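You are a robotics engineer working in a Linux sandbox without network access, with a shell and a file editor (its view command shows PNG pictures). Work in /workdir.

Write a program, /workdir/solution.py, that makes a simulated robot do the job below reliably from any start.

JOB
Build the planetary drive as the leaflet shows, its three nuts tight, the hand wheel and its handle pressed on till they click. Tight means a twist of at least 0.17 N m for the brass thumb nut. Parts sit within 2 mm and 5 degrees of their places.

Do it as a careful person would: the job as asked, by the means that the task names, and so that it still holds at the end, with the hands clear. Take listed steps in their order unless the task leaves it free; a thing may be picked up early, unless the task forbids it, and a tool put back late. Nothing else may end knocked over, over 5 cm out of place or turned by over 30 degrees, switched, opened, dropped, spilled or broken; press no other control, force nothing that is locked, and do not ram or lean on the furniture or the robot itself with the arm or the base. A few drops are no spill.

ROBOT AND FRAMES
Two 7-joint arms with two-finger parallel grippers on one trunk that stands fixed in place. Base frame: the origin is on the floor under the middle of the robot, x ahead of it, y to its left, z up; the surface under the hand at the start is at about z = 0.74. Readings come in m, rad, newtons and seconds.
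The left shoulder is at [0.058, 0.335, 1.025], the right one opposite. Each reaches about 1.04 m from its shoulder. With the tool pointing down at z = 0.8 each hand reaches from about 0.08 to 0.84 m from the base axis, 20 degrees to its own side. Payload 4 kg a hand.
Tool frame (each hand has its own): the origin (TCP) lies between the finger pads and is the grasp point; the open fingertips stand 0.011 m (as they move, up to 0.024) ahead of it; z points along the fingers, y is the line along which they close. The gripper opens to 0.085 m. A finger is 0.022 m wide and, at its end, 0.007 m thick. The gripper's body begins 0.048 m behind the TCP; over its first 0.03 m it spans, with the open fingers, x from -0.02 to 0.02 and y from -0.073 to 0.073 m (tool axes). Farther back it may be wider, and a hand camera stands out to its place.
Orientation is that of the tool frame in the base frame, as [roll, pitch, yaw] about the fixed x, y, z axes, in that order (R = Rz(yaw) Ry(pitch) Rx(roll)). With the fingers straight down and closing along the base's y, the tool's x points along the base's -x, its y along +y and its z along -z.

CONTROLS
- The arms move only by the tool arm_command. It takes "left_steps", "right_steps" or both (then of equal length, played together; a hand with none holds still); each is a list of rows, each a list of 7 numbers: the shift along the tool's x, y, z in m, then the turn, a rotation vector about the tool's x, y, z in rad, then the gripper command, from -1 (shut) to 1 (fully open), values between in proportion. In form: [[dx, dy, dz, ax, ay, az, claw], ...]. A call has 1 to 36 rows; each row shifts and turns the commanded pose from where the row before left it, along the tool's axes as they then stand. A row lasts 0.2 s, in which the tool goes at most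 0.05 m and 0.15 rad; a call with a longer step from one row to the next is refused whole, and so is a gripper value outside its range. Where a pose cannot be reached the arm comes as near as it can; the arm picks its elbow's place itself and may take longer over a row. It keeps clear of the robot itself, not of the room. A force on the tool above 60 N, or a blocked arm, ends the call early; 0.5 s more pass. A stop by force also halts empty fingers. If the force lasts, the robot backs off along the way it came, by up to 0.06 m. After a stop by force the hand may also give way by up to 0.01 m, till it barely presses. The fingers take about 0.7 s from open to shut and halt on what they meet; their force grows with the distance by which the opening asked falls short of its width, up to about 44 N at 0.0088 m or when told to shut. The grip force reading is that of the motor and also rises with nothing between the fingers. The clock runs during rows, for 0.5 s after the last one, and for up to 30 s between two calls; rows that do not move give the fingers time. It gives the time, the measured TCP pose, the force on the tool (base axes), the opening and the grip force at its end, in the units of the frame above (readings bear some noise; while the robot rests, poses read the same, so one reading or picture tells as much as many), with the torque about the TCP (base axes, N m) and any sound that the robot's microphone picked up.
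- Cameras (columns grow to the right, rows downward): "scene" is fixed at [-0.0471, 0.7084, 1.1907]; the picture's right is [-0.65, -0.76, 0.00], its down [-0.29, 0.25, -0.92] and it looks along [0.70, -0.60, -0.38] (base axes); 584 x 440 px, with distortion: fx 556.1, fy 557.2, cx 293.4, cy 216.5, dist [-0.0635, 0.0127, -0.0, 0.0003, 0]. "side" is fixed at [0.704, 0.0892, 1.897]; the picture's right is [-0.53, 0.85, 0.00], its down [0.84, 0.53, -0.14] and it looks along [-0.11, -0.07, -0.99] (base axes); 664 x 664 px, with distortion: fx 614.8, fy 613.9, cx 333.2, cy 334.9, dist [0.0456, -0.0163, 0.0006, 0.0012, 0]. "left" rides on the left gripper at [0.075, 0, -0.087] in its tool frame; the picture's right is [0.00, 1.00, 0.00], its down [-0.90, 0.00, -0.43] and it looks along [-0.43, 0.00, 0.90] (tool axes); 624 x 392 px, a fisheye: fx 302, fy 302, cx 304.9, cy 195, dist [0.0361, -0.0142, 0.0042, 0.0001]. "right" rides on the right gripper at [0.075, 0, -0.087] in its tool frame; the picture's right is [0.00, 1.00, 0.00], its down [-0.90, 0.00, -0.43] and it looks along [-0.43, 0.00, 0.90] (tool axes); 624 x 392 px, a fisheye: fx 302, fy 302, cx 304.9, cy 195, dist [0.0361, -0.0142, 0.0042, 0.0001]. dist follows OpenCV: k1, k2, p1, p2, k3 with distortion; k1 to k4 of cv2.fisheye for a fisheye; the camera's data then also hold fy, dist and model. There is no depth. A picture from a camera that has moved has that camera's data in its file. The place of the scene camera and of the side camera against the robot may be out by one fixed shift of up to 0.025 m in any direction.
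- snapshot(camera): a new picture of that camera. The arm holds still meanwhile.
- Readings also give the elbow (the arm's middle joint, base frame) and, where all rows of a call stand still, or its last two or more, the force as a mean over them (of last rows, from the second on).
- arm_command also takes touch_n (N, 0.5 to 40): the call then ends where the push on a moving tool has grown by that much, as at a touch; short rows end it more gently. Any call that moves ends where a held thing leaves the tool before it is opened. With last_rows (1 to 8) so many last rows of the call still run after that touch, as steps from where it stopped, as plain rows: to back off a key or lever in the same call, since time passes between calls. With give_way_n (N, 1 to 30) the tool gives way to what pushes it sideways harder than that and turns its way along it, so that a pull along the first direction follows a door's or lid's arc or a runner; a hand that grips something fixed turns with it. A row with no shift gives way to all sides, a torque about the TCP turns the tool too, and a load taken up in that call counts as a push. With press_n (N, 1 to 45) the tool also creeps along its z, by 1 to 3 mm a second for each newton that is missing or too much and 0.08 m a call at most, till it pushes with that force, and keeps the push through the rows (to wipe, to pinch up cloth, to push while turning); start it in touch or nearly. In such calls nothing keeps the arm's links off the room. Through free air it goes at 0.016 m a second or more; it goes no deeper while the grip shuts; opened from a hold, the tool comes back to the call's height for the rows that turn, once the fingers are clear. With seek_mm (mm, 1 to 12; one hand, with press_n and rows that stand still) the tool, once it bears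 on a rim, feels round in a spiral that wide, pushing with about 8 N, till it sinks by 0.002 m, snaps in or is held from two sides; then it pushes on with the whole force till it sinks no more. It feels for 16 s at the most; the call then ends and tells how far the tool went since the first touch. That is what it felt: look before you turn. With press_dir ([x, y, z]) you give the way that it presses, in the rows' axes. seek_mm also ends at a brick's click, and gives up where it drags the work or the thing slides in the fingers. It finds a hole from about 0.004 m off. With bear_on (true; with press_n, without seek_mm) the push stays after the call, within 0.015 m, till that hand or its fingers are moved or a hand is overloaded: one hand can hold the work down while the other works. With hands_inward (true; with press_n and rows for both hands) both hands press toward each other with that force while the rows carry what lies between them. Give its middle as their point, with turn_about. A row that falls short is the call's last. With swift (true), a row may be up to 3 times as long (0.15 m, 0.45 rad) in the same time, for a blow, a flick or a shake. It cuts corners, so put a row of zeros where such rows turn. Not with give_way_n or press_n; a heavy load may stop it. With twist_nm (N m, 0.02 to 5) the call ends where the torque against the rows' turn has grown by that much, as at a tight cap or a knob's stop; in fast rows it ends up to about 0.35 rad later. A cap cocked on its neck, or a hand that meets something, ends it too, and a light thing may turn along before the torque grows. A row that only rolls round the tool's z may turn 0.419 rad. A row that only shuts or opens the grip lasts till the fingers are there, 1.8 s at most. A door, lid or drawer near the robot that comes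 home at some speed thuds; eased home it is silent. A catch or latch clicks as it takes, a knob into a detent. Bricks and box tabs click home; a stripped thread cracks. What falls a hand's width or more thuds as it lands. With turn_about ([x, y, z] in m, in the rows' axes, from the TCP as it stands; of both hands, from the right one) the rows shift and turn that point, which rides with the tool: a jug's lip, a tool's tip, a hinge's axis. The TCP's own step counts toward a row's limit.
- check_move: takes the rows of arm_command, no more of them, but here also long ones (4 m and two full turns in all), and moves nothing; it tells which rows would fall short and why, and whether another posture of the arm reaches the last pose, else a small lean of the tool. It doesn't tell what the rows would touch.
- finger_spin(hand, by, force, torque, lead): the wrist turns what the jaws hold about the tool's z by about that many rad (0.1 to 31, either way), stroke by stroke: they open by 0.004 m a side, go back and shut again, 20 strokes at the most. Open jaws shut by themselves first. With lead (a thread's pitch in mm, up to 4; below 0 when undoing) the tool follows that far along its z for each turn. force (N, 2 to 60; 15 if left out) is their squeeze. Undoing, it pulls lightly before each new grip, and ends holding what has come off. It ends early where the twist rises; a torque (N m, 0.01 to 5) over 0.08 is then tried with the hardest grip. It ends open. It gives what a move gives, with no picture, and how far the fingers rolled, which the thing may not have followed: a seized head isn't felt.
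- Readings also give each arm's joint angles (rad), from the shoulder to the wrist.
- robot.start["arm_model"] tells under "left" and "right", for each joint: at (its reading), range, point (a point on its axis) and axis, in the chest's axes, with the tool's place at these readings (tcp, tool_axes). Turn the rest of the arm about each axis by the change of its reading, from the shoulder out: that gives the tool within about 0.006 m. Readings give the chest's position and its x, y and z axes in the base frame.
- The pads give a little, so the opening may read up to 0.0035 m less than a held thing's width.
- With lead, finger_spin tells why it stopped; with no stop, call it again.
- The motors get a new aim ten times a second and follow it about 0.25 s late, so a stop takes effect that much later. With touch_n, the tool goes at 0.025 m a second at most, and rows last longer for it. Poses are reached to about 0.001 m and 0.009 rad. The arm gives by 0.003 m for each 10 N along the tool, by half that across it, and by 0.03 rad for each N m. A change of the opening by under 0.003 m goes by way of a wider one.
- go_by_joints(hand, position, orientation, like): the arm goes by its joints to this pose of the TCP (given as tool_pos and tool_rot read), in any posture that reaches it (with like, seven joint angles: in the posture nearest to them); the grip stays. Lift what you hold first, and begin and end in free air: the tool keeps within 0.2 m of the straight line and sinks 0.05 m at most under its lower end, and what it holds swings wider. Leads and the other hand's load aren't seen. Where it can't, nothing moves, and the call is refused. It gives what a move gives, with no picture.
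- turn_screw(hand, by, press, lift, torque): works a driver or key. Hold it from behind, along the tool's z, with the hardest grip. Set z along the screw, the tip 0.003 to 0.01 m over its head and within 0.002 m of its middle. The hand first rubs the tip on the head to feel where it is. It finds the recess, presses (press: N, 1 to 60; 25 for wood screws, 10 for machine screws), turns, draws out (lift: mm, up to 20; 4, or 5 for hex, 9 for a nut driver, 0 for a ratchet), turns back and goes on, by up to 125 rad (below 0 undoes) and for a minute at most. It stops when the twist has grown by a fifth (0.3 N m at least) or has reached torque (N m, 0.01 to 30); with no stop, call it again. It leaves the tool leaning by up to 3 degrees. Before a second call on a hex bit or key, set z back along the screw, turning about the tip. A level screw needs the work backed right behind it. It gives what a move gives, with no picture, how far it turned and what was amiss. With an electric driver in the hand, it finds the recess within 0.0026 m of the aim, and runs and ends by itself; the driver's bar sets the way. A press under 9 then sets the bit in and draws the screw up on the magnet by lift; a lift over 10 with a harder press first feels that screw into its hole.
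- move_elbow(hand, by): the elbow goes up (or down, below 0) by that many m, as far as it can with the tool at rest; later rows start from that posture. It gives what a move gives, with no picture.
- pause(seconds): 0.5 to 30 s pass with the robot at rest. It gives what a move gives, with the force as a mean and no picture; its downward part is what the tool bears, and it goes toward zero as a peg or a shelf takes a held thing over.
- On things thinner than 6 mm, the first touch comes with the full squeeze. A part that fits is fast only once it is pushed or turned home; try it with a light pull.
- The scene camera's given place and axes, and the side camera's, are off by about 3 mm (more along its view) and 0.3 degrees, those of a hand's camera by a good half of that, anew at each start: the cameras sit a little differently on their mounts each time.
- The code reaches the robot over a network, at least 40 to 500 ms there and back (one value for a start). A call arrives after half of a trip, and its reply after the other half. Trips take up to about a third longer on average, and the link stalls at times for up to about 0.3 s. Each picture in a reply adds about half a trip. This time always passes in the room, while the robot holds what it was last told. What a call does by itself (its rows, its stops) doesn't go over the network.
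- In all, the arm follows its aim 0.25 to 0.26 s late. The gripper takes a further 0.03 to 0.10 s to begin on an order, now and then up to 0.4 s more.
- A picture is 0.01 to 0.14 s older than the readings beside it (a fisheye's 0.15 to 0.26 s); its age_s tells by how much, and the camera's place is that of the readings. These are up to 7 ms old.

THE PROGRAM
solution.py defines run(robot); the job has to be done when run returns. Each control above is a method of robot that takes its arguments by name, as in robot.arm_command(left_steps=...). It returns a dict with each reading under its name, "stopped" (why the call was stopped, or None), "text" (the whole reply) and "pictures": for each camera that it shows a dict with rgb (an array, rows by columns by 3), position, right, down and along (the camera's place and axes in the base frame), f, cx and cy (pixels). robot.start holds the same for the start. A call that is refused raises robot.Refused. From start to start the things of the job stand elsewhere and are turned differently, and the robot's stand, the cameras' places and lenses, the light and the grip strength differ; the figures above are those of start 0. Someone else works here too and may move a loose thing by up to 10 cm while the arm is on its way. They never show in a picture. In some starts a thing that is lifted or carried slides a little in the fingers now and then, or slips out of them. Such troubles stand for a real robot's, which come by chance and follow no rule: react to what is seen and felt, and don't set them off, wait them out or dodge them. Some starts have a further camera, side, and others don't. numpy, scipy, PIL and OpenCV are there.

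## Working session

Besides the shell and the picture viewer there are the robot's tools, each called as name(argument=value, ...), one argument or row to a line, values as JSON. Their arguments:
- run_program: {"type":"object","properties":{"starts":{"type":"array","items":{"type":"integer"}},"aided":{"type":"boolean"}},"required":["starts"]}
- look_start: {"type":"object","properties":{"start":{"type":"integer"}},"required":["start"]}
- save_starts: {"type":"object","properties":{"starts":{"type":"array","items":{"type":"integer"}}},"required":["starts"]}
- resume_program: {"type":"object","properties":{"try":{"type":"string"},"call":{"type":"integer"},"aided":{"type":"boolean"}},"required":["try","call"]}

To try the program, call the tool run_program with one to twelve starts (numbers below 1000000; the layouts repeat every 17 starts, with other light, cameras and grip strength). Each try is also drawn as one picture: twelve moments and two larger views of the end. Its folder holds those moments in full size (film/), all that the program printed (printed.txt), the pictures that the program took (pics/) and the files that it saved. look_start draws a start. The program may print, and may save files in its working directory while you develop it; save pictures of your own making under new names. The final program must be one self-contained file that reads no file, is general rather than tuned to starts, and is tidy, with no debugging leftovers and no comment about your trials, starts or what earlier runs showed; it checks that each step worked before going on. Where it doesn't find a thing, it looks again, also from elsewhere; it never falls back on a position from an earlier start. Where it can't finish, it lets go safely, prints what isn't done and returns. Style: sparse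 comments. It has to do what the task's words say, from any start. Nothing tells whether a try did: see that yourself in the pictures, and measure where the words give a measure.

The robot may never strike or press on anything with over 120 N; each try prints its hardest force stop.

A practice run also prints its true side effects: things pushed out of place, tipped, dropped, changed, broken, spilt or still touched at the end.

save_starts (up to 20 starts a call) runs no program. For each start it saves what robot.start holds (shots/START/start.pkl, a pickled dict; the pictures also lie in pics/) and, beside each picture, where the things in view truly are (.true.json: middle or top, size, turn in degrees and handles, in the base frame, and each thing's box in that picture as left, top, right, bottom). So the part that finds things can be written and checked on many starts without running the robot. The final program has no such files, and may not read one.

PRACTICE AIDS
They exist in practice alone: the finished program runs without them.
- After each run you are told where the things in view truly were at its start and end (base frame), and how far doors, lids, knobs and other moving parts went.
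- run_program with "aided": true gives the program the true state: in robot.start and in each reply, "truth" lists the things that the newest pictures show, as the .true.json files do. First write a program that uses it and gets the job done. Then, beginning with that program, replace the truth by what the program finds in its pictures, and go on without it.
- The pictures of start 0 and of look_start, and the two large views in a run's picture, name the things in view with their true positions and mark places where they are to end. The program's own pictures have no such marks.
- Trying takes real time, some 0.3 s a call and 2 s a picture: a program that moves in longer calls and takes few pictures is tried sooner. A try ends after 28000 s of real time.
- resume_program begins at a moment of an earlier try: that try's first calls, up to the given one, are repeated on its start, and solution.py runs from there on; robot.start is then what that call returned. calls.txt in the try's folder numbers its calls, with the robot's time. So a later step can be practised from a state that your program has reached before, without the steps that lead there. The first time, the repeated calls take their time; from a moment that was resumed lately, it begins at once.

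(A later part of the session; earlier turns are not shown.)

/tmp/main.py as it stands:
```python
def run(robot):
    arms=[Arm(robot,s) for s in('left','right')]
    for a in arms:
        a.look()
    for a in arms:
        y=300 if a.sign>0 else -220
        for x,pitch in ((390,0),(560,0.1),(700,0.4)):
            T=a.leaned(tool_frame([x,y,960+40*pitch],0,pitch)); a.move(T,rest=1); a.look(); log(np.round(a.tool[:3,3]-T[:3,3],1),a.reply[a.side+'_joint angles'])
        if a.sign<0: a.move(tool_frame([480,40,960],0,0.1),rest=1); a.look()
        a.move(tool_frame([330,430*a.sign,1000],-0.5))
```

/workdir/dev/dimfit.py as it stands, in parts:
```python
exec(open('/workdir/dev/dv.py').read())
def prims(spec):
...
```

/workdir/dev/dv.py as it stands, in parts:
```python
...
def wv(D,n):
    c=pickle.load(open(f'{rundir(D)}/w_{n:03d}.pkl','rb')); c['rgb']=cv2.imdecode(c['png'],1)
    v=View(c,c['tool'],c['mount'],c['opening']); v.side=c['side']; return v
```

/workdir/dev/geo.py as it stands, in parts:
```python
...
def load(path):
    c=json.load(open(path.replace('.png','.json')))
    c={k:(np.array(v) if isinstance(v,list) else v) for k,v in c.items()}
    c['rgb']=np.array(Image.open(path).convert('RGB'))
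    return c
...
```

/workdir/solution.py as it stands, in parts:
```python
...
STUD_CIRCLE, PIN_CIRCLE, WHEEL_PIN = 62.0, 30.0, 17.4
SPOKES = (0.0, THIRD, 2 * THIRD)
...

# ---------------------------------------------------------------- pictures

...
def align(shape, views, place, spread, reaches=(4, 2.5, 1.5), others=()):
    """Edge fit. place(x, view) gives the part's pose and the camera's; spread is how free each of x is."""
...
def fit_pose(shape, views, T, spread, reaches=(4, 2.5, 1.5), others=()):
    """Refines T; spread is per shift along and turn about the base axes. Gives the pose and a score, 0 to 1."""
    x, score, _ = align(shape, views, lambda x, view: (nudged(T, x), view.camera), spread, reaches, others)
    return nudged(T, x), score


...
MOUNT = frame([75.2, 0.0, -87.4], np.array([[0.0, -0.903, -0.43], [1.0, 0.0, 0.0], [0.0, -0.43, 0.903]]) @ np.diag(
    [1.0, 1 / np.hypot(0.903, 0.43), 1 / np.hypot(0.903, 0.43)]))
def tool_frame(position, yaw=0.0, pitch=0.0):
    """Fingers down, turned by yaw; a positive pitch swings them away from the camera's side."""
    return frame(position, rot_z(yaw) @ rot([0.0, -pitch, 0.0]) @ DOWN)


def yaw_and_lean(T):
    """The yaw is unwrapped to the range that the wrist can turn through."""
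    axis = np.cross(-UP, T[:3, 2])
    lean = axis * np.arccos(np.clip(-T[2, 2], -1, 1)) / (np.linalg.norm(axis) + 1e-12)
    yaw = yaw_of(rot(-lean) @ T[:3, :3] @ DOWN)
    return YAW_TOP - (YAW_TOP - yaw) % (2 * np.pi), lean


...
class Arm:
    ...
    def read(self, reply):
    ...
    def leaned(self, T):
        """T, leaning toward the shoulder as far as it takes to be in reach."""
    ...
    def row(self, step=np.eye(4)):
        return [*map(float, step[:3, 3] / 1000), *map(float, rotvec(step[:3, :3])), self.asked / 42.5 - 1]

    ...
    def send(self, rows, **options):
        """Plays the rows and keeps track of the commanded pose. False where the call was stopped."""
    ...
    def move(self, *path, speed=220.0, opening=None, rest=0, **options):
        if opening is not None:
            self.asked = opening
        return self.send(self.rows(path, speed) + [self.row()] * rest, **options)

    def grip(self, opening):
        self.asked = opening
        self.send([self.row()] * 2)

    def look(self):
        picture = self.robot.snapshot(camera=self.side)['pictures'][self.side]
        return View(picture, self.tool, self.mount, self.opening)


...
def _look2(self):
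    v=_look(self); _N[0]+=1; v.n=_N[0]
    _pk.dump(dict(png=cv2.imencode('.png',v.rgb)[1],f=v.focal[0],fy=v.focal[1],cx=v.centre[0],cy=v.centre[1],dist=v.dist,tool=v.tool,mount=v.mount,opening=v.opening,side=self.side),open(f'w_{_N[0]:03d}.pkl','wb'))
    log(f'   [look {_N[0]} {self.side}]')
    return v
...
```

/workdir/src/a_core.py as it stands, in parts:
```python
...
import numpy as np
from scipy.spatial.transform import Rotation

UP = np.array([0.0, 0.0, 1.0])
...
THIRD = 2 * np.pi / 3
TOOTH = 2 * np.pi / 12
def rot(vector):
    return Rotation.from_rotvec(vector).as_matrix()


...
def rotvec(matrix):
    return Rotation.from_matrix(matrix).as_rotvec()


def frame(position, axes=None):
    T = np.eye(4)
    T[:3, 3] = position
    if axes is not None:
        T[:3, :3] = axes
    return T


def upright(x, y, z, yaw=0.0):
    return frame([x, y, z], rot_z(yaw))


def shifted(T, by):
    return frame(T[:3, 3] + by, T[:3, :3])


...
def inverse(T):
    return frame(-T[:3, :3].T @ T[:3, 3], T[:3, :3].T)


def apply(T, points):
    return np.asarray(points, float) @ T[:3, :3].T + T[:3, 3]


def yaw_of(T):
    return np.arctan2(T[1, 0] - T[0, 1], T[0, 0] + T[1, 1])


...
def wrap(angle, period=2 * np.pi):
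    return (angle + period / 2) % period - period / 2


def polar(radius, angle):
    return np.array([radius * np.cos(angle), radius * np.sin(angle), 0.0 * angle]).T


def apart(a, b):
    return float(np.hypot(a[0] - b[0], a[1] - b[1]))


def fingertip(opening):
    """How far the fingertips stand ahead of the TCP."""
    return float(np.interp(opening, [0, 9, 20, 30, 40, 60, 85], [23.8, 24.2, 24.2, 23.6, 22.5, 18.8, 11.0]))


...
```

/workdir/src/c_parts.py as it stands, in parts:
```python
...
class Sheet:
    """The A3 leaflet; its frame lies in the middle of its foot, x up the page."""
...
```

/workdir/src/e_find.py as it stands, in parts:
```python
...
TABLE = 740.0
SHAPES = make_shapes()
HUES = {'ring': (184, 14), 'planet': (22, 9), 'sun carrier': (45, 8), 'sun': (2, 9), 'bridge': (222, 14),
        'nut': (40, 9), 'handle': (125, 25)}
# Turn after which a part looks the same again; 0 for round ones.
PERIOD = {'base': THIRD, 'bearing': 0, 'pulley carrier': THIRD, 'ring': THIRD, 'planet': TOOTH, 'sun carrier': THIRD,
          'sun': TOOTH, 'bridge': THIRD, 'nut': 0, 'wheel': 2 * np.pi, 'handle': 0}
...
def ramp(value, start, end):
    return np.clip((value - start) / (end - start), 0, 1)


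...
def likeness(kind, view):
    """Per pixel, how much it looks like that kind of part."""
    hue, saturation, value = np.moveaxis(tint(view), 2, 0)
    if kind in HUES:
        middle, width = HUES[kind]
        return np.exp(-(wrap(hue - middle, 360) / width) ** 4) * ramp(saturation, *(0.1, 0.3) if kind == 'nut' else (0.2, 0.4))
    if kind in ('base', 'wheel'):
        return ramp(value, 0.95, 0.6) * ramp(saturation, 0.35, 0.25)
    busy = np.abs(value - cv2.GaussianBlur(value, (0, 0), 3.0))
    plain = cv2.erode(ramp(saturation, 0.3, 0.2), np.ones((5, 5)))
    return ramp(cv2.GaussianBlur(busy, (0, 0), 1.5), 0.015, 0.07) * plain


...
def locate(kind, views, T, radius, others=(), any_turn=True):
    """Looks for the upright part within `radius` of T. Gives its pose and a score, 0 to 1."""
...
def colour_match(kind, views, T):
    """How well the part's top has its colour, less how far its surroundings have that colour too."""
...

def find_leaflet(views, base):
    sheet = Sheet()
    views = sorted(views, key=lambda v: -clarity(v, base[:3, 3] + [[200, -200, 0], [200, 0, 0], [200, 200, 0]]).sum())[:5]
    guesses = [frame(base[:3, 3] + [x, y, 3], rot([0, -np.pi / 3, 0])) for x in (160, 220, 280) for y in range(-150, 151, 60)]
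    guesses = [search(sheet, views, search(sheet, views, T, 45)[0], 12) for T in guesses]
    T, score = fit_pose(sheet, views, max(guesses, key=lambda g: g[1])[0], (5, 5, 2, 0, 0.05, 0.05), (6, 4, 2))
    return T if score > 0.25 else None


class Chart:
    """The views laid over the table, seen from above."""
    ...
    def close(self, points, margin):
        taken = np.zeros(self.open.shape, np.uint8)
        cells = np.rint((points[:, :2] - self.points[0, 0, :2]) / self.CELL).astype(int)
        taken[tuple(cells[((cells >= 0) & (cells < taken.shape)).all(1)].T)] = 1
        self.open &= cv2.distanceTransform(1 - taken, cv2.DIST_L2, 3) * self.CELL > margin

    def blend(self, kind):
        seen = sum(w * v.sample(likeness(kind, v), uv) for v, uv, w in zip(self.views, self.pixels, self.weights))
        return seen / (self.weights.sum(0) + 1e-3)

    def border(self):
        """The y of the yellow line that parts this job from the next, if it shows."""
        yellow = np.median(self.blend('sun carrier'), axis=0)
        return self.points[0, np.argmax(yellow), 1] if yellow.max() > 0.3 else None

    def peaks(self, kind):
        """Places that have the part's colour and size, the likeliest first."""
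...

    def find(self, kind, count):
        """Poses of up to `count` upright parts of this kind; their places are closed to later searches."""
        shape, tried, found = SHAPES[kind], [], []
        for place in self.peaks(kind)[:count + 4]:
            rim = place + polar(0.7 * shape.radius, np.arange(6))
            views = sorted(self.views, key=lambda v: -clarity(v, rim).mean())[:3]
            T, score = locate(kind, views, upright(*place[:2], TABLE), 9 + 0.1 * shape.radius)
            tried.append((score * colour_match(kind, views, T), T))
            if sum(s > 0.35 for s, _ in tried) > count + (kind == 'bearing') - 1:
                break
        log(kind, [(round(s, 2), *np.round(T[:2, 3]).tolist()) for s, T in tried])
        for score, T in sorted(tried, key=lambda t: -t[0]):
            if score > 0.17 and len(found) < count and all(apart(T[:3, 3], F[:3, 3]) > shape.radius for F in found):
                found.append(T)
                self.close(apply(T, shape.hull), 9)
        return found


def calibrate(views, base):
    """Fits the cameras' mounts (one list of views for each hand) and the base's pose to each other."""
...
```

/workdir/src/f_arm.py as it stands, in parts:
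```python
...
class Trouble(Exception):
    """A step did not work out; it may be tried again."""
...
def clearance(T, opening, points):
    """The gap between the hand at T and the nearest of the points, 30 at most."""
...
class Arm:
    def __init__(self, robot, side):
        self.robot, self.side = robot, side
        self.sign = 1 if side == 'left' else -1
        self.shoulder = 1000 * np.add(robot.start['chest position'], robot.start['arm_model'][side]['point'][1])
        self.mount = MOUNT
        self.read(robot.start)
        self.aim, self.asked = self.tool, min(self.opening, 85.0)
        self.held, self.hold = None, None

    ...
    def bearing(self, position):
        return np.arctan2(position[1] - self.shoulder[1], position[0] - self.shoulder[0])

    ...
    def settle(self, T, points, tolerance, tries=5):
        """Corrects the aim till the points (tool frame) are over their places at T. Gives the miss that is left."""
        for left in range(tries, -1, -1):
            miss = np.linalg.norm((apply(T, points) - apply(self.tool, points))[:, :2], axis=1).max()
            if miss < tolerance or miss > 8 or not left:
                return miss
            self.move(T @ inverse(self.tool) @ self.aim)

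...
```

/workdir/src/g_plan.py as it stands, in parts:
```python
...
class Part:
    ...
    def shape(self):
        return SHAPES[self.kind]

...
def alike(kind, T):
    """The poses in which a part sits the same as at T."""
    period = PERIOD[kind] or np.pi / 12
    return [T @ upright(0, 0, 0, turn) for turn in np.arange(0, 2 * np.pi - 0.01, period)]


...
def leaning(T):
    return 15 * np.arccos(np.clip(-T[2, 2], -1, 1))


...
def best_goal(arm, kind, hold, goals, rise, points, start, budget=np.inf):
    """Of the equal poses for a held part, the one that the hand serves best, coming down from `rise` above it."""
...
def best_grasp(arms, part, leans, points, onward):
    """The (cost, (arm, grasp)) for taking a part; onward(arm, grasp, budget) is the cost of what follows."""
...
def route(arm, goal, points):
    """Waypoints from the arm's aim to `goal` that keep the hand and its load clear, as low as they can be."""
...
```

```bash
cd /workdir && sed -i "s/yellow = np.median(self.blend('sun carrier'), axis=0)/yellow = np.percentile(self.blend('sun carrier'), 65, axis=0)/; s/log(kind, \[(round(s, 2), \*np.round(T\[:2, 3\]).tolist()) for s, T in tried\])/log(kind, ' '.join(f'{s:.2f}({T[0,3]:.0f},{T[1,3]:.0f})' for s, T in tried))/" src/e_find.py
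cat > src/h_bench.py <<'E'
# ---------------------------------------------------------------- the bench and what lies on it

STOCK = {'ring': 2, 'bridge': 1, 'sun carrier': 1, 'planet': 6, 'sun': 1, 'handle': 1, 'nut': 3, 'wheel': 1,
         'pulley carrier': 1, 'bearing': 2}


class Bench:
    """Both arms and what they have seen."""

    def __init__(self, robot):
        self.robot = robot
        self.arms = [Arm(robot, 'left'), Arm(robot, 'right')]
        self.active = None
        self.base = self.leaflet = self.border = None
        self.loose, self.built = [], []
        self.clutter = np.zeros((0, 3))

    def obstacles(self, without=None):
        parts = [p for p in [self.base] + self.built + self.loose if p and p is not without]
        sheet = [] if self.leaflet is None else [apply(self.leaflet, Sheet().hull)]
        return np.vstack([apply(p.pose, p.shape.hull) for p in parts] + sheet + [self.clutter])

    def travel(self, arm, T, opening=None, rest=1):
        if self.active is not arm:
            for other in self.arms:
                if other is not arm:
                    self.park(other)
            self.active = arm
        self.go(arm, T, opening, rest)

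    def go(self, arm, T, opening=None, rest=1):
        T = arm.leaned(T)
        path = route(arm, T, self.obstacles(arm.held))
        if not arm.move(*path, opening=opening, rest=rest):
            raise Trouble(f'the {arm.side} hand was stopped: {arm.reply["stopped"]}')
        if np.linalg.norm(arm.tool[:3, 3] - T[:3, 3]) > 10:
            raise Trouble(f'the {arm.side} hand fell short')

    def park(self, arm):
        place = np.array([300, 480 * arm.sign, 1000])
        if np.linalg.norm(arm.aim[:3, 3] - place) > 20:
            yaw = np.clip(arm.yaw_and_lean(arm.aim)[0] - arm.bearing(arm.aim[:3, 3]), -4.5, -0.5)
            self.go(arm, tool_frame(place, yaw + arm.bearing(place)), rest=0)

    def look_from(self, arm, place, yaw=-0.1, pitch=0.0):
        """A picture with the TCP at `place`; yaw counts from the arm's own direction."""
        self.travel(arm, tool_frame(place, yaw + arm.bearing(place), pitch), opening=85)
        return arm.look()

    def sweep(self, arm, shift=0.0):
        """Pictures of the table on this arm's side."""
        x, y = self.base.place[:2]
        y += 250 * arm.sign + shift
        return [self.look_from(arm, [x + ahead, y, TABLE + up - abs(shift)], pitch=pitch)
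                for ahead, up, pitch in ((-250, 220, 0.0), (-90, 225, 0.1), (50, 240, 0.4))]

    def circle_base(self, arm):
        place = self.base.place + 150 * UP
        inward = polar(-max(apart(place, arm.shoulder) - 690, 0), arm.bearing(place))
        return [self.look_from(arm, place + inward, yaw) for yaw in (-0.1, -1.7, -3.3, -4.6)]

    def survey(self):
        views = [[arm.view(self.robot.start)] if arm.side in self.robot.start['pictures'] else [] for arm in self.arms]
        for place in ([450, 130, 1020], [480, 0, 960], [520, 200, 980], [500, -150, 980]):
            views[0].append(self.look_from(self.arms[0], np.array(place, float), pitch=0.2))
            found = Chart(sum(views, []), (350, -400), (900, 450)).find('base', 1)
            if found:
                break
        else:
            raise Trouble('the base was not found')
        self.base = Part('base', upright(*found[0][:3, 3], wrap(yaw_of(found[0]), THIRD)))
        near = []
        for arm, group in zip(self.arms, views):
            group += self.sweep(arm)
            near.append(self.circle_base(arm))
            group += near[-1]
        self.base.pose, mounts, score = calibrate([g[-7:] for g in views], self.base.pose)
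        log('base', np.round(self.base.place, 2), yaw_of(self.base.pose), score)
        if score < 0.3:
            raise Trouble('the base does not look as it should')
        for arm, group, mount in zip(self.arms, views, mounts):
            arm.mount = mount
            log(np.round(mount[:3, 3] - MOUNT[:3, 3], 2), np.round(1000 * rotvec(mount[:3, :3] @ MOUNT[:3, :3].T), 1))
            for view in group:
                view.mount = mount
        views = sum(views, [])
        self.leaflet = find_leaflet(views, self.base.pose)
        self.take_stock(views)

    def take_stock(self, views, centre=None, radius=None):
        """Finds the loose parts anew, all over the table or within `radius` of `centre`."""
        low, high = self.base.place[:2] + [-385, -620], self.base.place[:2] + [350, 515]
        if centre is not None:
            low, high = np.maximum(low, centre[:2] - radius), np.minimum(high, centre[:2] + radius)
        chart = Chart(views, low, high)
        if self.border is None:
            self.border = chart.border()
        self.loose = [p for p in self.loose if p in (a.held for a in self.arms)
                      or not ((p.place[:2] > low + 10) & (p.place[:2] < high - 10)).all()]
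        chart.close(self.obstacles(), 7)
        for kind, count in STOCK.items():
            count -= sum(p.kind == kind for p in self.loose + self.built)
            if count > 0:
                self.loose += [Part(kind, T) for T in chart.find(kind, count, self.border)]
        if centre is None and self.border is not None:
            foreign = chart.open & (chart.points[..., 1] < self.border - 25) & (chart.blend('clutter') > 0.5)
            self.clutter = chart.points[foreign][::2] + 35 * UP


E
python - <<'E'
s=open('/workdir/src/e_find.py').read()
s=s.replace("""    plain = cv2.erode(ramp(saturation, 0.3, 0.2), np.ones((5, 5)))
""","""    plain = 1 if kind == 'clutter' else cv2.erode(ramp(saturation, 0.3, 0.2), np.ones((5, 5)))
""")
s=s.replace("def find(self, kind, count):","def find(self, kind, count, border=None):")
s=s.replace("""        for place in self.peaks(kind)[:count + 4]:
""","""        for place in [p for p in self.peaks(kind) if border is None or p[1] > border - 38][:count + 4]:
""")
open('/workdir/src/e_find.py','w').write(s)
E
cat > src/i_hand.py <<'E'
# ---------------------------------------------------------------- taking, carrying and setting down

class Handler(Bench):
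    def arm_costs(self):
        return [(arm, 0 if arm is self.active else 1.5) for arm in self.arms]

    def plan_direct(self, part, goals, rise):
        """(cost, (arm, grasp)) for taking the part to one of the goals in one grip."""
        points = self.obstacles(part)
        around = points[np.linalg.norm(points[:, :2] - goals[0][:2, 3], axis=1) < 200]
        near = points[np.linalg.norm(points[:, :2] - part.place[:2], axis=1) < 330]

        def onward(arm, H, budget):
            return best_goal(arm, part.kind, inverse(H), goals, rise, around, part.pose @ H, budget)[0]

        return best_grasp(self.arm_costs(), part, SLIGHT, near, onward)

    def free_spots(self, part):
        points = self.obstacles(part)[::3, :2]
        spots = np.mgrid[self.base.place[0] - 300:self.base.place[0] - 60:20, -240:330:20].reshape(2, -1).T
        room = cKDTree(points).query(spots)[0] - part.shape.radius
        cost = np.linalg.norm(spots - self.base.place[:2] + [150, 0], axis=1) + 8 * np.maximum(55 - room, 0)
        return [upright(*spot, TABLE) for spot in spots[np.argsort(cost)][room[np.argsort(cost)] > 20]]

    def plan_relay(self, part):
        """(cost, (arm, grasp)) for moving the part to a spot that is handier."""
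        points, spots = self.obstacles(part), self.free_spots(part)

        def onward(arm, H, budget):
            return self.best_spot(arm, part, inverse(H), part.pose @ H, spots, points)[0]

        return best_grasp(self.arm_costs(), part, STEEP, points, onward)

    @staticmethod
    def best_spot(arm, part, hold, start, spots, points):
        for rank, spot in enumerate(spots[:40:3]):
            cost, goal = best_goal(arm, part.kind, hold, alike('nut', spot), 20, points, start)
            if goal is not None:
                return cost + 0.3 * rank, goal
        return np.inf, None

    def fetch(self, kind, goal, rise):
        """Takes a part of this kind in a grip that serves for the goal. Gives the arm that holds it."""
        for _ in range(4):
            parts = [p for p in self.loose if p.kind == kind]
            if not parts:
                raise Trouble(f'no {kind} in sight')
            plans = [(*self.plan_direct(p, alike(kind, goal), rise), p) for p in parts]
            cost, choice, part = min(plans, key=lambda plan: plan[0])
            log('direct', [round(p[0], 1) for p in plans])
            if cost > 7:
                plans = [(*self.plan_relay(p), p) for p in parts]
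                relay = min(plans, key=lambda plan: plan[0])
                log('relay', [round(p[0], 1) for p in plans])
                if relay[0] + 3 < cost:
                    self.pick(relay[2], *relay[1])
                    self.set_down(relay[1][0])
                    continue
            if choice is None:
                raise Trouble(f'no way to grip the {kind}')
            self.pick(part, *choice)
            return choice[0]
        raise Trouble(f'the {kind} stays out of reach')

    def neighbours(self, part):
        return [(p.shape, p.pose) for p in [self.base] + self.built + self.loose
                if p is not part and apart(p.place, part.place) < p.shape.radius + part.shape.radius + 60]

    def pick(self, part, arm, grasp):
        T = part.pose @ grasp
        log('pick', part.kind, arm.side, np.round(part.place), 'yaw', round(arm.yaw_and_lean(T)[0], 2), 'lean', round(np.degrees(leaning(T) / 15)))
        points = self.obstacles()
        above = next(S for S in (arm.leaned(shifted(T, up * UP)) for up in range(30, 200, 10))
                     if clearance(S, 85, points) > 12 and S[2, 3] - T[2, 3] > part.shape.height - 10)
        self.travel(arm, above, opening=85)
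        view = arm.look()
        pose, score = locate(part.kind, [view], part.pose, 9, self.neighbours(part), any_turn=PERIOD[part.kind] == TOOTH)
        match = colour_match(part.kind, [view], pose)
        log(f'  seen {np.round(pose[:3, 3] - part.place, 1)} score {score:.2f} colour {match:.2f}')
        if score * match < 0.2:
            raise Trouble(f'the {part.kind} is not where it was')
        turned = pose @ upright(0, 0, 0, -yaw_of(inverse(part.pose) @ pose) * (PERIOD[part.kind] == TOOTH))
        T, part.pose = turned @ grasp, pose
        arm.move(shifted(above, (T[:3, 3] - above[:3, 3]) * [1, 1, 0]), opening=part.width + SPARE, rest=2)
        rise = min(max(part.shape.height + TABLE - (T[2, 3] - fingertip(part.width)) + 4, 12), 22)
        arm.move(shifted(T, rise * UP))
        arm.settle(shifted(T, rise * UP), [[0, 0, 24]], 1.2, 2)
        if not arm.move(shifted(arm.aim, -UP * (arm.tool[2, 3] - T[2, 3])), touch_n=5) and arm.tool[2, 3] > T[2, 3] + 2.5:
            raise Trouble(f'the fingers met something over the {part.kind}')
        arm.grip(0)
        log(f'  gripped {arm.opening:.1f} err {np.round(arm.tool[:3, 3] - T[:3, 3], 1)} F {arm.force}')
        if not -4 < arm.opening - part.width < 2:
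            raise Trouble(f'the {part.kind} is not between the fingers')
        hold = inverse(arm.tool) @ part.pose
        grip_point = apply(hold @ inverse(part.pose) @ T, [0, 0, 24])
        arm.held, arm.hold = part, shifted(hold, [0, -grip_point[1], 0])
        self.lift(arm, 25)

    def lift(self, arm, by):
        if not arm.move(arm.leaned(shifted(arm.aim, by * UP)), speed=120):
            raise Trouble(f'the {arm.side} hand was stopped: {arm.reply["stopped"]}')

    def check_hold(self, arm):
        """Measures how the part lies in the fingers."""
        part, view = arm.held, arm.look()
        if arm.opening < part.width - 5:
            raise Trouble(f'the {part.kind} has slipped out')
        T = arm.tool @ arm.hold
        axes = [arm.tool[:3, 0], T[:3, 2]]
        fixed = fit_in_hand(part.shape, view, arm.hold, [1, 0.5, 0, 0, 0, 0.05 * bool(PERIOD[part.kind])])
        free = fit_in_hand(part.shape, view, arm.hold, [1, 0.5, 1, 0.002, 0.03, 0.05 * bool(PERIOD[part.kind])])
        for name, (hold, x, score) in (('fixed', fixed), ('free', free)):
            log(f'  hold {name} {np.round(x[:3], 2)} {np.round(np.degrees(x[3:]), 1)} score {score:.2f}')
        hold, x, score = free if part.kind in ('ring', 'bridge') or free[2] > fixed[2] + 0.08 else fixed
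        if score > 0.3:
            arm.hold = hold

    def release(self, arm, pose):
        part = arm.held
        arm.grip(part.width + 6)
        part.pose, arm.held = pose, None
        return part

    def set_down(self, arm):
        part = arm.held
        goal = self.best_spot(arm, part, arm.hold, arm.aim, self.free_spots(part), self.obstacles(part))[1]
        if goal is None:
            raise Trouble(f'no room to set down the {part.kind}')
        T = goal @ inverse(arm.hold)
        log('set down at', np.round(goal[:3, 3]))
        self.travel(arm, shifted(T, 12 * UP))
        arm.move(shifted(T, -4 * UP), touch_n=3)
        pose = arm.tool @ arm.hold
        log('  down', np.round(pose[:3, 3] - goal[:3, 3], 1), arm.reply['stopped'])
        self.release(arm, upright(*pose[:2, 3], TABLE, yaw_of(pose)))
        self.lift(arm, part.shape.height + 15)


E
python - <<'E'
s=open('/workdir/src/e_find.py').read()
s=s.replace("def find_leaflet",'''def fit_in_hand(shape, view, hold, spread):
    """Refines a part's pose in the tool frame. The spread is along and about the tool's level axes and the part's own."""
    up = hold[:3, 2]
    ahead = np.cross([0, 1, 0], up)
    axes = np.c_[ahead, np.cross(up, ahead), up] / [np.linalg.norm(ahead), np.linalg.norm(ahead), 1]
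    pivot = frame([0, 0, 20], axes)

    def moved(x):
        return pivot @ frame(x[:3], rot(x[3:] * [1, 1, 0])) @ inverse(pivot) @ hold @ upright(0, 0, 0, x[5])

    x, score, _ = align(shape, [view], lambda x, v: (v.tool @ moved(x), v.camera), spread)
    return moved(x), x, score


def find_leaflet''')
open('/workdir/src/e_find.py','w').write(s)
s=open('/workdir/src/a_core.py').read()
s=s.replace("from scipy.spatial.transform","from scipy.spatial import cKDTree\nfrom scipy.spatial.transform")
open('/workdir/src/a_core.py','w').write(s)
E
cat > src/j_job.py <<'E'
# ---------------------------------------------------------------- the job

class Job(Handler):
    def seat(self, height, radius=0.0, angle=0.0, yaw=0.0):
        return self.base.pose @ upright(*polar(radius, angle)[:2], height, yaw)

    def carrier_angle(self):
        carrier = [p for p in self.built if 'carrier' in p.kind][-1]
        return np.pi / 3 + wrap(yaw_of(inverse(self.base.pose) @ carrier.pose) - np.pi / 3, THIRD)

    def steps(self):
        """The leaflet's steps: kind, a function that gives its seat, and how far above that it first touches."""
        def planet(height, spoke):
            a = self.carrier_angle() + spoke
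            return self.seat(height, PIN_CIRCLE, a, -2 * a - TOOTH / 2)

        def sun(height):
            return self.seat(height, yaw=np.pi / 3 + 4 * (self.carrier_angle() - np.pi / 3))

        steps = [('bearing', lambda: self.seat(9), 7.5), ('pulley carrier', lambda: self.seat(11.5, yaw=np.pi / 3), 5.5)]
        for height, top in ((30.4, 'sun carrier'), (55.4, 'sun')):
            steps.append(('ring', lambda h=height: self.seat(h), 94.5 - height))
            steps += [('planet', lambda h=height, a=a: planet(h, a), 16.5) for a in SPOKES]
            steps.append((top, lambda h=height: sun(h), 13.5))
        steps += [('bridge', lambda: self.seat(80.4), 25), ('bearing', lambda: self.seat(82.9), 22.5)]
        steps += [('nut', lambda a=a: self.seat(87.4, STUD_CIRCLE, a), 7) for a in SPOKES]
        steps.append(('wheel', lambda: self.seat(96.6, yaw=-np.pi / 2), 8.5))
        steps.append(('handle', lambda: self.built[-1].pose @ upright(WHEEL_PIN, 0, 11.7), 15))
        return steps

    def bring(self, arm, seat, rise):
        """Brings the held part just over its seat. Gives the one of the seat's equal poses that it is headed for."""
        part, points = arm.held, self.obstacles(arm.held)
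        goal = best_goal(arm, part.kind, arm.hold, alike(part.kind, seat), rise, points, arm.aim)[1]
        if goal is None:
            raise Trouble(f'the {part.kind} cannot be brought to its place in this grip')
        top = max(p.place[2] + p.shape.height for p in [self.base] + self.built)
        self.travel(arm, shifted(goal, UP * (top + 15 - goal[2, 3])) @ inverse(arm.hold))
        self.check_hold(arm)
        T = shifted(goal, (rise + 3) * UP) @ inverse(arm.hold)
        if not arm.move(T, speed=100):
            raise Trouble(f'the {part.kind} met something on the way down')
        holes = polar(STUD_CIRCLE, np.array(SPOKES)) if part.kind in ('ring', 'bridge') else [[0, 0, 0]]
        miss = arm.settle(T, apply(arm.hold, holes), 0.45)
        log(f'  over seat: yaw {arm.yaw_and_lean(T)[0]:.2f} lean {np.degrees(leaning(T) / 15):.0f} miss {miss:.2f}', self.where(arm, goal))
        return goal

    def where(self, arm, goal):
        E = arm.tool @ arm.hold
        return f'{np.round(E[:3, 3] - goal[:3, 3], 2)} rot {np.round(np.degrees(rotvec(E[:3, :3] @ goal[:3, :3].T)), 1)} F {arm.force} M {arm.torque} w {arm.opening:.1f}'

    def above(self, arm, goal):
        return (arm.tool @ arm.hold)[2, 3] - goal[2, 3]

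    def lower(self, arm, goal, depth=0.0):
        arm.move(shifted(arm.aim, -UP * (self.above(arm, goal) - depth + 4)), touch_n=10)
        log('  lowered', self.where(arm, goal), arm.reply['stopped'])
        for _ in range(2):
            if self.above(arm, goal) < depth + 1.5:
                return
            arm.send([arm.row()] * 3, press_n=12, seek_mm=3, press_dir=list(-arm.aim[2, :3]))
            log('  sought', self.where(arm, goal), arm.reply['text'][:300])
        if self.above(arm, goal) > depth + 1.5:
            raise Trouble(f'the {arm.held.kind} does not go down')

    def leave(self, arm, goal):
        part = self.release(arm, goal)
        self.loose.remove(part)
        self.built.append(part)
        self.lift(arm, TABLE + 135 - (arm.aim[2, 3] - 24) + 15 * (part.kind in ('wheel', 'handle')))
        arm.move(opening=85, rest=4)
        view = arm.look()
        for p in self.built[::-1]:
            if p is part or 'carrier' in p.kind:
                others = [(q.shape, q.pose) for q in [self.base] + self.built if q is not p]
                pose, score = fit_pose(p.shape, [view], p.pose, (1, 1, 1, 0, 0, 0.1 * bool(PERIOD[p.kind])), others=others)
                log(f'  built {p.kind} {np.round(pose[:3, 3] - p.place, 2)} yaw {np.degrees(yaw_of(inverse(p.pose) @ pose)):.1f} score {score:.2f}')
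                if 'carrier' in p.kind:
                    pose, score = fit_pose(p.shape, [view], p.pose, (0.1, 0.1, 0, 0, 0, 0.1), others=others)
                    p.pose = p.pose @ upright(0, 0, 0, yaw_of(inverse(p.pose) @ pose))
                    break

    def fit(self, kind, seat, rise):
        arm = self.fetch(kind, seat, rise)
        goal = self.bring(arm, seat, rise)
        self.lower(arm, goal)
        self.leave(arm, goal)


E
cat > dev/z_dev.py <<'E'


import pickle as _pk, base64 as _b64, time as _time, traceback as _tb
np.set_printoptions(suppress=True, linewidth=200)
_LOG=open('log.txt','w')
_C=[0,0.0]
def log(*a): print(f'[{_C[0]} {_C[1]:.0f}s]',*a,file=_LOG,flush=True)
_N=[0]
_view=Arm.view
def _view2(self,reply):
    v=_view(self,reply); _N[0]+=1; v.n=_N[0]
    _pk.dump(dict(png=cv2.imencode('.png',v.rgb)[1],f=v.focal[0],fy=v.focal[1],cx=v.centre[0],cy=v.centre[1],dist=v.dist,tool=v.tool,mount=v.mount,opening=v.opening,side=self.side,
        held=self.held and self.held.kind,hold=self.hold,parts=[(p.kind,p.pose) for p in _J[0].built+_J[0].loose+[_J[0].base] if p] if _J else []),open(f'w_{_N[0]:03d}.pkl','wb'))
    log(f'   (look {_N[0]} {self.side})')
    return v
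Arm.view=_view2
_J=[]
class Spy:
    def __init__(s,r): s.r=r; s.start=r.start; s.Refused=r.Refused
    def __getattr__(s,k):
        f=getattr(s.r,k)
        def g(**kw):
            o=f(**kw); _C[0]+=1; _C[1]=o.get('time',_C[1])
            if o.get('stopped') or 'ound' in o['text'].split('time')[0] or 'sound' in o['text']: log('   !',k,o.get('stopped'),[l for l in o['text'].split('\n') if 'sound' in l])
            return o
        return g
def dump(job,name):
    st=dict(call=_C[0],base=job.base.pose,leaflet=job.leaflet,border=job.border,clutter=job.clutter.astype(np.float32),loose=[(p.kind,p.pose) for p in job.loose],built=[(p.kind,p.pose) for p in job.built],
        active=job.arms.index(job.active),arms=[(a.mount,a.aim,a.asked,job.loose.index(a.held) if a.held else None,a.hold) for a in job.arms],shoulders=[a.shoulder for a in job.arms])
    _pk.dump(st,open(f'state_{name}.pkl','wb')); log('STATE',name,'call',_C[0])
def restore(robot,blob):
    st=_pk.loads(_b64.b64decode(blob))
    if 'arm_model' not in robot.start: robot.start['arm_model']={s:{'point':[0,[0.0576,0.3348*g,0]]} for s,g in (('left',1),('right',-1))}
    robot.start.setdefault('chest position',[0,0,1.0248])
    job=Job(robot); _C[0]=st['call']
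    job.base=Part('base',st['base']); job.leaflet=st['leaflet']; job.border=st['border']; job.clutter=st['clutter']
    job.loose=[Part(*p) for p in st['loose']]; job.built=[Part(*p) for p in st['built']]; job.active=job.arms[st['active']]
    for a,(m,aim,asked,held,hold) in zip(job.arms,st['arms']):
        a.mount,a.aim,a.asked,a.hold=m,aim,asked,hold; a.held=None if held is None else job.loose[held]
    return job
E
cat > dev/build.py <<'E'
import sys,glob,base64,pickle
# usage: build.py main.py [state.pkl]
s=''.join(open(f).read() for f in sorted(glob.glob('/workdir/src/[a-y]_*.py')))+open('/workdir/dev/z_dev.py').read()
blob=None
if len(sys.argv)>2:
    b=open(sys.argv[2],'rb').read(); blob=base64.b64encode(b).decode(); print('call',pickle.loads(b)['call'])
s+=f'\nBLOB={blob!r}\n'+open(sys.argv[1]).read()
open('/workdir/solution.py','w').write(s); compile(s,'s','exec')
E
cat > dev/main1.py <<'E'
def run(robot):
    robot=Spy(robot)
    job=restore(robot,BLOB) if BLOB else Job(robot); _J.append(job)
    try:
        if not BLOB: job.survey(); dump(job,'00')
        for i,(kind,seat,rise) in enumerate(job.steps()):
            if i<len(job.built): continue
            if i>=LAST: break
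            log('=====',i,kind)
            job.fit(kind,seat(),rise); dump(job,f'{i+1:02d}')
    except Exception:
        log(_tb.format_exc()); print(_tb.format_exc()[-400:])
LAST=3
E
python dev/build.py dev/main1.py
cat > dev/fake.py <<'E'
# offline planner check on surveyed starts (no images after the survey)
exec(open('/workdir/dev/dv.py').read())
for f in sorted(glob.glob('/workdir/src/[f-y]_*.py')): exec(open(f).read())
import time
np.set_printoptions(suppress=True)
def log(*a): pass
class R: pass
for s in map(int,sys.argv[1:]):
    r=R(); r.start=pickle.load(open(f'/workdir/shots/{s-17}/start.pkl','rb'))
    job=Job(r); vs=[wv(f'006_start{s}',n) for n in range(1,10)]
    B=Chart(vs,(400,-200),(800,300)).find('base',1)[0]
    B,m,sc=calibrate([[v for v in vs if v.side==k] for k in ('left','right')],B)
    for v in vs: v.mount=m[v.side=='right']
    job.base=Part('base',upright(*B[:3,3],wrap(yaw_of(B),THIRD))); job.leaflet=find_leaflet(vs,B); job.take_stock(vs)
    print('start',s,np.round(job.base.place),len(job.loose),len(job.clutter),job.border)
    for kind,seat,rise in job.steps():
        t=time.time(); goal=seat(); out=''
        for k in range(3):
            parts=[p for p in job.loose if p.kind==kind]
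            cost,ch,part=min([(*job.plan_direct(p,alike(kind,goal),rise),p) for p in parts],key=lambda a:a[0])
            if cost>7:
                c2,ch2,p2=min([(*job.plan_relay(p),p) for p in parts],key=lambda a:a[0])
                if c2+3<cost:
                    arm,H=ch2; g=job.best_spot(arm,p2,inverse(H),p2.pose@H,job.free_spots(p2),job.obstacles(p2))[1]
                    out+=f' relay(d{cost:.1f} r{c2:.1f} {arm.side[0]} lean {np.degrees(leaning(H)/15):.0f} {p2.place[:2].round()}->{g[:2,3].round()})'; p2.pose=g; job.active=arm; arm.aim=g@H; continue
            break
        if ch is None: print(kind,'FAIL',out,part.place); job.loose.remove(part); part.pose=goal; job.built.append(part); continue
        arm,H=ch; job.active=arm
        g=best_goal(arm,kind,inverse(H),alike(kind,goal),rise,job.obstacles(part),part.pose@H)[1]
        print(f'{kind[:9]:9} {time.time()-t:.1f}s {arm.side[0]} c{cost:.1f} lean {np.degrees(leaning(H)/15):.0f} gap {clearance(part.pose@H,part.width+SPARE,job.obstacles(part)):.0f}/{clearance(g@H,part.width+6,job.obstacles(part)):.0f}',out)
        arm.aim=g@H; job.loose.remove(part); part.pose=g; job.built.append(part)
E
(python dev/fake.py 17 > /tmp/o1 2>&1 &  python dev/fake.py 25 > /tmp/o2 2>&1; wait); cat /tmp/o1 /tmp/o2
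```

```text
start 17 [668.  38. 740.] 19 2100 -409.7957770333021
bearing   1.3s r c3.2 lean 0 gap 30/5 
pulley ca 0.0s l c1.9 lean 0 gap 30/14 
ring      0.1s l c2.6 lean 0 gap 30/4 
planet    5.6s l c4.9 lean 9 gap 25/4 
planet    7.5s l c4.9 lean 0 gap 30/3 
planet    4.0s l c5.2 lean 6 gap 30/4 
sun carri 0.0s r c1.7 lean 0 gap 30/11 
ring      0.0s l c2.0 lean 0 gap 30/9 
planet    0.7s l c4.3 lean 12 gap 17/6 
planet    2.1s r c5.8 lean 3 gap 30/4 
planet    0.8s r c4.2 lean 9 gap 30/5 
sun       0.0s r c0.2 lean 0 gap 30/10 
bridge    0.0s l c2.0 lean 0 gap 30/13 
bearing FAIL  relay(dinf r1.5 r lean 0 [ 716. -407.]->[508.  40.]) relay(dinf r0.0 r lean 0 [508.  40.]->[508.  40.]) relay(dinf r0.0 r lean 0 [508.  40.]->[508.  40.]) [507.58216058  40.         740.        ]
nut       0.3s r c3.7 lean 12 gap 30/11 
nut       0.1s r c1.5 lean 3 gap 30/9 
nut       0.2s r c0.8 lean 0 gap 30/9  relay(dinf r8.3 r lean 30 [ 934. -318.]->[508.  40.])
wheel     0.2s r c1.3 lean 3 gap 18/7 
handle    0.0s r c0.2 lean 0 gap 25/9 
start 25 [665. 139. 740.] 19 1696 -314.70979194126653
bearing   0.8s l c3.6 lean 0 gap 30/5 
pulley ca 0.0s l c0.3 lean 0 gap 30/14 
ring      0.1s l c2.2 lean 0 gap 30/4 
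planet    3.3s l c5.4 lean 6 gap 30/4 
planet    2.0s l c5.1 lean 9 gap 30/4 
planet    0.2s l c6.8 lean 12 gap 28/4 
sun carri 0.0s l c3.3 lean 12 gap 30/13 
ring      0.0s l c1.2 lean 0 gap 30/9 
planet    1.9s l c5.3 lean 9 gap 30/5  relay(dinf r3.1 r lean 6 [ 763. -145.]->[505. 140.])
planet    0.1s r c7.1 lean 12 gap 23/4 
planet    2.1s l c5.7 lean 9 gap 30/5  relay(dinf r7.9 r lean 30 [ 914. -236.]->[505. 140.])
sun       0.1s r c4.9 lean 12 gap 30/13 
bridge    0.0s l c0.3 lean 0 gap 30/13  relay(dinf r6.5 l lean 18 [838. 534.]->[465. 180.])
bearing FAIL  relay(dinf r2.4 r lean 0 [ 584. -333.]->[505. 140.]) relay(dinf r0.0 r lean 0 [505. 140.]->[505. 140.]) relay(dinf r0.0 r lean 0 [505. 140.]->[505. 140.]) [504.89100763 140.         740.        ]
nut       0.8s l c2.4 lean 0 gap 30/9 
nut       0.4s l c0.6 lean 0 gap 20/9 
nut       0.1s r c1.8 lean 0 gap 30/9 
wheel     0.1s r c3.3 lean 12 gap 30/12 
handle    0.2s l c3.3 lean 6 gap 30/9 
```

```bash
cd /workdir && sed -i 's/^LAST=3/LAST=7/' dev/main1.py && sed -i 's/    return 15 \* np.arccos(np.clip(-T\[2, 2\], -1, 1))/    return 15 * np.arccos(np.clip(-T[2, 2], -1, 1))/' src/g_plan.py && python dev/build.py dev/main1.py
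```

```text
(no output)
```

run_program(
  starts=[0],
)

```text
start 0: the program ran to its end; ended at 20 s after 18 calls; force stops 0; side effects: none; picture: runs/007_start0/film.png
truly, at the start (base frame, m): ball bearing middle [0.509, -0.032, 0.744], turned 148.0 degrees; ball bearing middle [0.714, -0.407, 0.744], turned -123.0 degrees; pulley carrier middle [0.524, 0.461, 0.758], turned 170.0 degrees; sun carrier middle [0.763, -0.18, 0.761], turned 162.0 degrees; ring gear middle [0.53, 0.215, 0.752], turned -14.0 degrees; planet gear middle [0.553, -0.172, 0.749], turned 59.0 degrees; planet gear middle [0.497, 0.077, 0.749], turned 150.0 degrees; planet gear middle [0.507, -0.287, 0.749], turned 26.0 degrees; ring gear middle [0.726, 0.253, 0.752], turned -69.0 degrees; planet gear middle [0.559, 0.098, 0.749], turned -92.0 degrees; planet gear middle [0.794, 0.051, 0.749], turned 85.0 degrees; planet gear middle [0.568, -0.364, 0.749], turned -60.0 degrees; sun gear middle [0.636, -0.25, 0.765], turned -54.0 degrees; bearing bridge middle [0.66, 0.44, 0.746], turned 94.0 degrees; brass thumb nut middle [0.93, -0.317, 0.747], turned 84.0 degrees; brass thumb nut middle [0.84, -0.241, 0.747], turned -47.0 degrees
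truly, at the end (base frame, m): ball bearing middle [0.509, -0.032, 0.744], turned 148.0 degrees; ball bearing middle [0.714, -0.407, 0.744], turned -123.0 degrees; pulley carrier middle [0.524, 0.461, 0.758], turned 170.0 degrees; sun carrier middle [0.763, -0.18, 0.761], turned 162.0 degrees; ring gear middle [0.53, 0.215, 0.752], turned -14.0 degrees; planet gear middle [0.553, -0.172, 0.749], turned 59.0 degrees; planet gear middle [0.497, 0.077, 0.749], turned 150.0 degrees; planet gear middle [0.507, -0.287, 0.749], turned 26.0 degrees; ring gear middle [0.726, 0.253, 0.752], turned -69.0 degrees; planet gear middle [0.559, 0.098, 0.749], turned -92.0 degrees; planet gear middle [0.794, 0.051, 0.749], turned 85.0 degrees; planet gear middle [0.568, -0.364, 0.749], turned -60.0 degrees; sun gear middle [0.636, -0.25, 0.765], turned -54.0 degrees; bearing bridge middle [0.66, 0.44, 0.746], turned 94.0 degrees; brass thumb nut middle [0.93, -0.317, 0.747], turned 84.0 degrees; brass thumb nut middle [0.84, -0.241, 0.747], turned -47.0 degrees
  File "solution.py", line 887, in travel
    self.park(other)
    ~~~~~~~~~^^^^^^^
  File "solution.py", line 903, in park
    self.go(arm, tool_frame(place, yaw + arm.bearing(place)), rest=0)
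    ~~~~~~~^^^^^^^^^^^^^^^^^^^^^^^^^^^^^^^^^^^^^^^^^^^^^^^^^^^^^^^^^^
  File "solution.py", line 897, in go
    raise Trouble(f'the {arm.side} hand fell short')
<run_path>.Trouble: the left hand fell short
```

```bash
cd /workdir; cat runs/007_start0/log.txt | head -30; cat runs/007_start0/calls.txt | tail -4; cat > /tmp/t.py <<'E'
exec(open('/workdir/dev/dv.py').read())
for n in range(1,11):
    v=wv('007',n); print(n,v.side,np.round(v.tool[:3,3]),np.round(v.tool[:3,2],2),np.round(v.tool[:3,0],2))
E
python /tmp/t.py
```

```text
[0 0s]    (look 1 left)
[0 0s]    (look 2 right)
[3 5s]    (look 3 left)
[3 5s] base 0.40(661,39)
[5 8s]    (look 4 left)
[7 10s]    (look 5 left)
[9 12s]    (look 6 left)
[11 14s]    (look 7 left)
[13 17s]    (look 8 left)
[15 18s]    (look 9 left)
[17 19s]    (look 10 left)
[18 20s] Traceback (most recent call last):
  File "solution.py", line 1243, in run
    if not BLOB: job.survey(); dump(job,'00')
                 ~~~~~~~~~~^^
  File "solution.py", line 934, in survey
    group += self.sweep(arm)
             ~~~~~~~~~~^^^^^
  File "solution.py", line 914, in sweep
    return [self.look_from(arm, [x + ahead, y, TABLE + up - abs(shift)], pitch=pitch)
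            ~~~~~~~~~~~~~~^^^^^^^^^^^^^^^^^^^^^^^^^^^^^^^^^^^^^^^^^^^^^^^^^^^^^^^^^^^
  File "solution.py", line 907, in look_from
    self.travel(arm, tool_frame(place, yaw + arm.bearing(place), pitch), opening=85)
    ~~~~~~~~~~~^^^^^^^^^^^^^^^^^^^^^^^^^^^^^^^^^^^^^^^^^^^^^^^^^^^^^^^^^^^^^^^^^^^^^
  File "solution.py", line 887, in travel
    self.park(other)
    ~~~~~~~~~^^^^^^^
  File "solution.py", line 903, in park
    self.go(arm, tool_frame(place, yaw + arm.bearing(place)), rest=0)
    ~~~~~~~^^^^^^^^^^^^^^^^^^^^^^^^^^^^^^^^^^^^^^^^^^^^^^^^^^^^^^^^^^
15 18.0 s snapshot
16 19.1 s arm_command
17 19.1 s snapshot
18 20.2 s arm_command
1 left [ 416.  195. 1078.] [ 0. -0. -1.] [-1. -0. -0.]
2 right [ 489. -236. 1068.] [-0.  0. -1.] [-1. -0.  0.]
3 left [ 450.  129. 1020.] [ 0.16 -0.11 -0.98] [-0.82  0.54 -0.2 ]
4 left [410. 289. 963.] [-0. -0. -1.] [-0.97  0.22  0.  ]
5 left [572. 290. 966.] [ 0.1  -0.02 -1.  ] [-0.98  0.18 -0.1 ]
6 left [711. 292. 980.] [ 0.38 -0.07 -0.92] [-0.91  0.16 -0.39]
7 left [661.  42. 889.] [ 0. -0. -1.] [-0.85  0.53 -0.  ]
8 left [661.  42. 889.] [ 0. -0. -1.] [-0.7   0.72 -0.  ]
9 left [661.  43. 888.] [ 0.  0. -1.] [-0.7   0.72  0.  ]
10 left [661.  43. 888.] [ 0. -0. -1.] [-0.7   0.72 -0.  ]
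```

View /workdir/runs/007_start0/film.png

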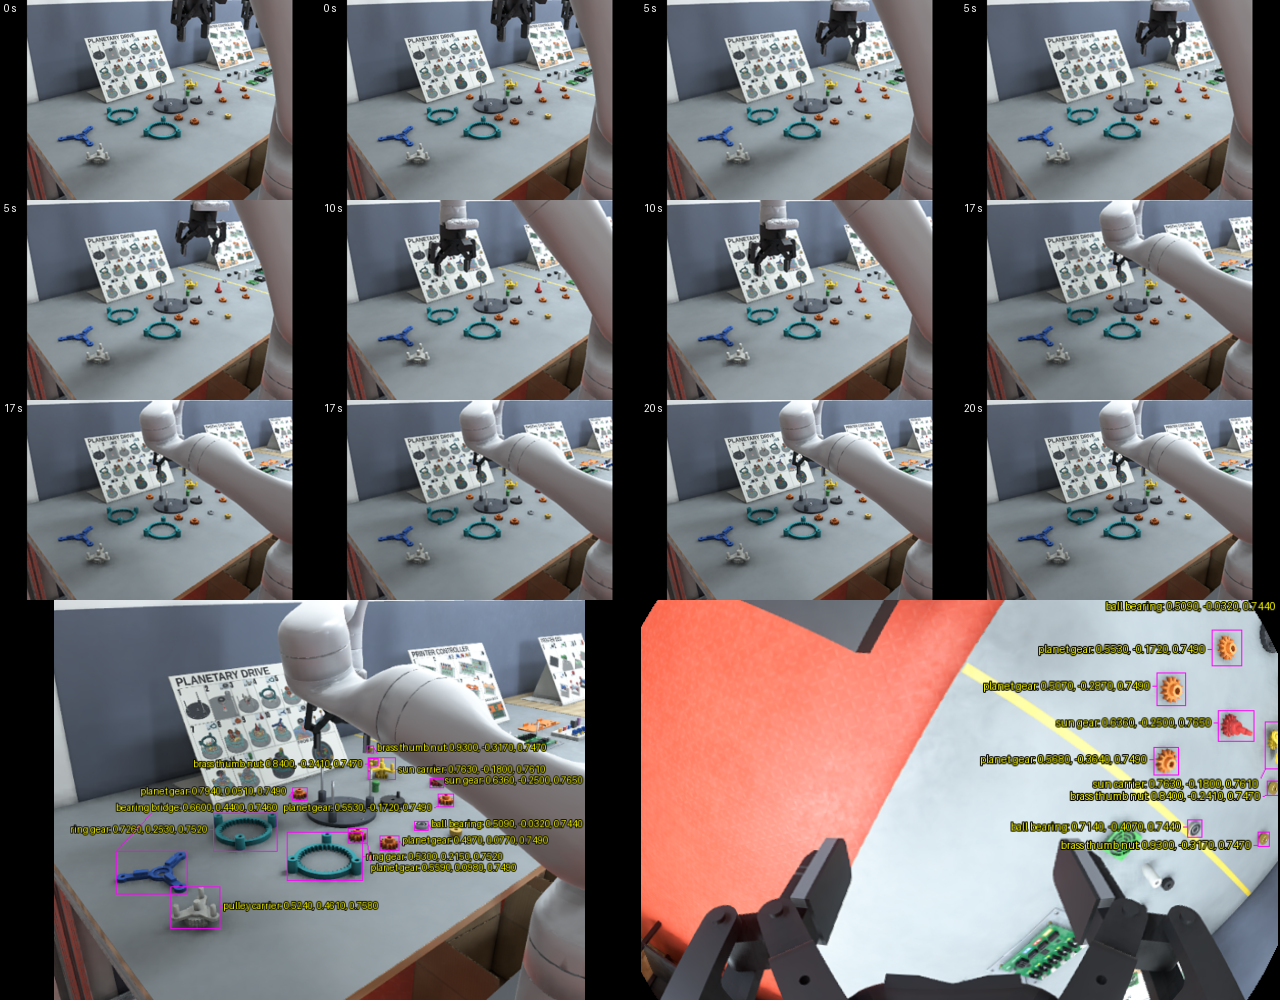

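```bash
cd /workdir && cat > /tmp/m.py <<'E'
def run(robot):
    robot=Spy(robot)
    print(list(robot.start.keys())); print(robot.start['text'][:900])
    robot.start.setdefault('arm_model',{s:{'point':[0,[0.0576,0.3348*g,0]]} for s,g in (('left',1),('right',-1))})
    a=Arm(robot,'left')
    rows=a.rows([tool_frame(a.tool[:3,3],-2.1)],240)
    print(len(rows),np.round(rows[0],3))
    print(robot.check_move(left_steps=rows)['text'][:500])
    a.send(rows); print(a.reply['text'][:900])
E
python dev/build.py /tmp/m.py
```

```text
(no output)
```

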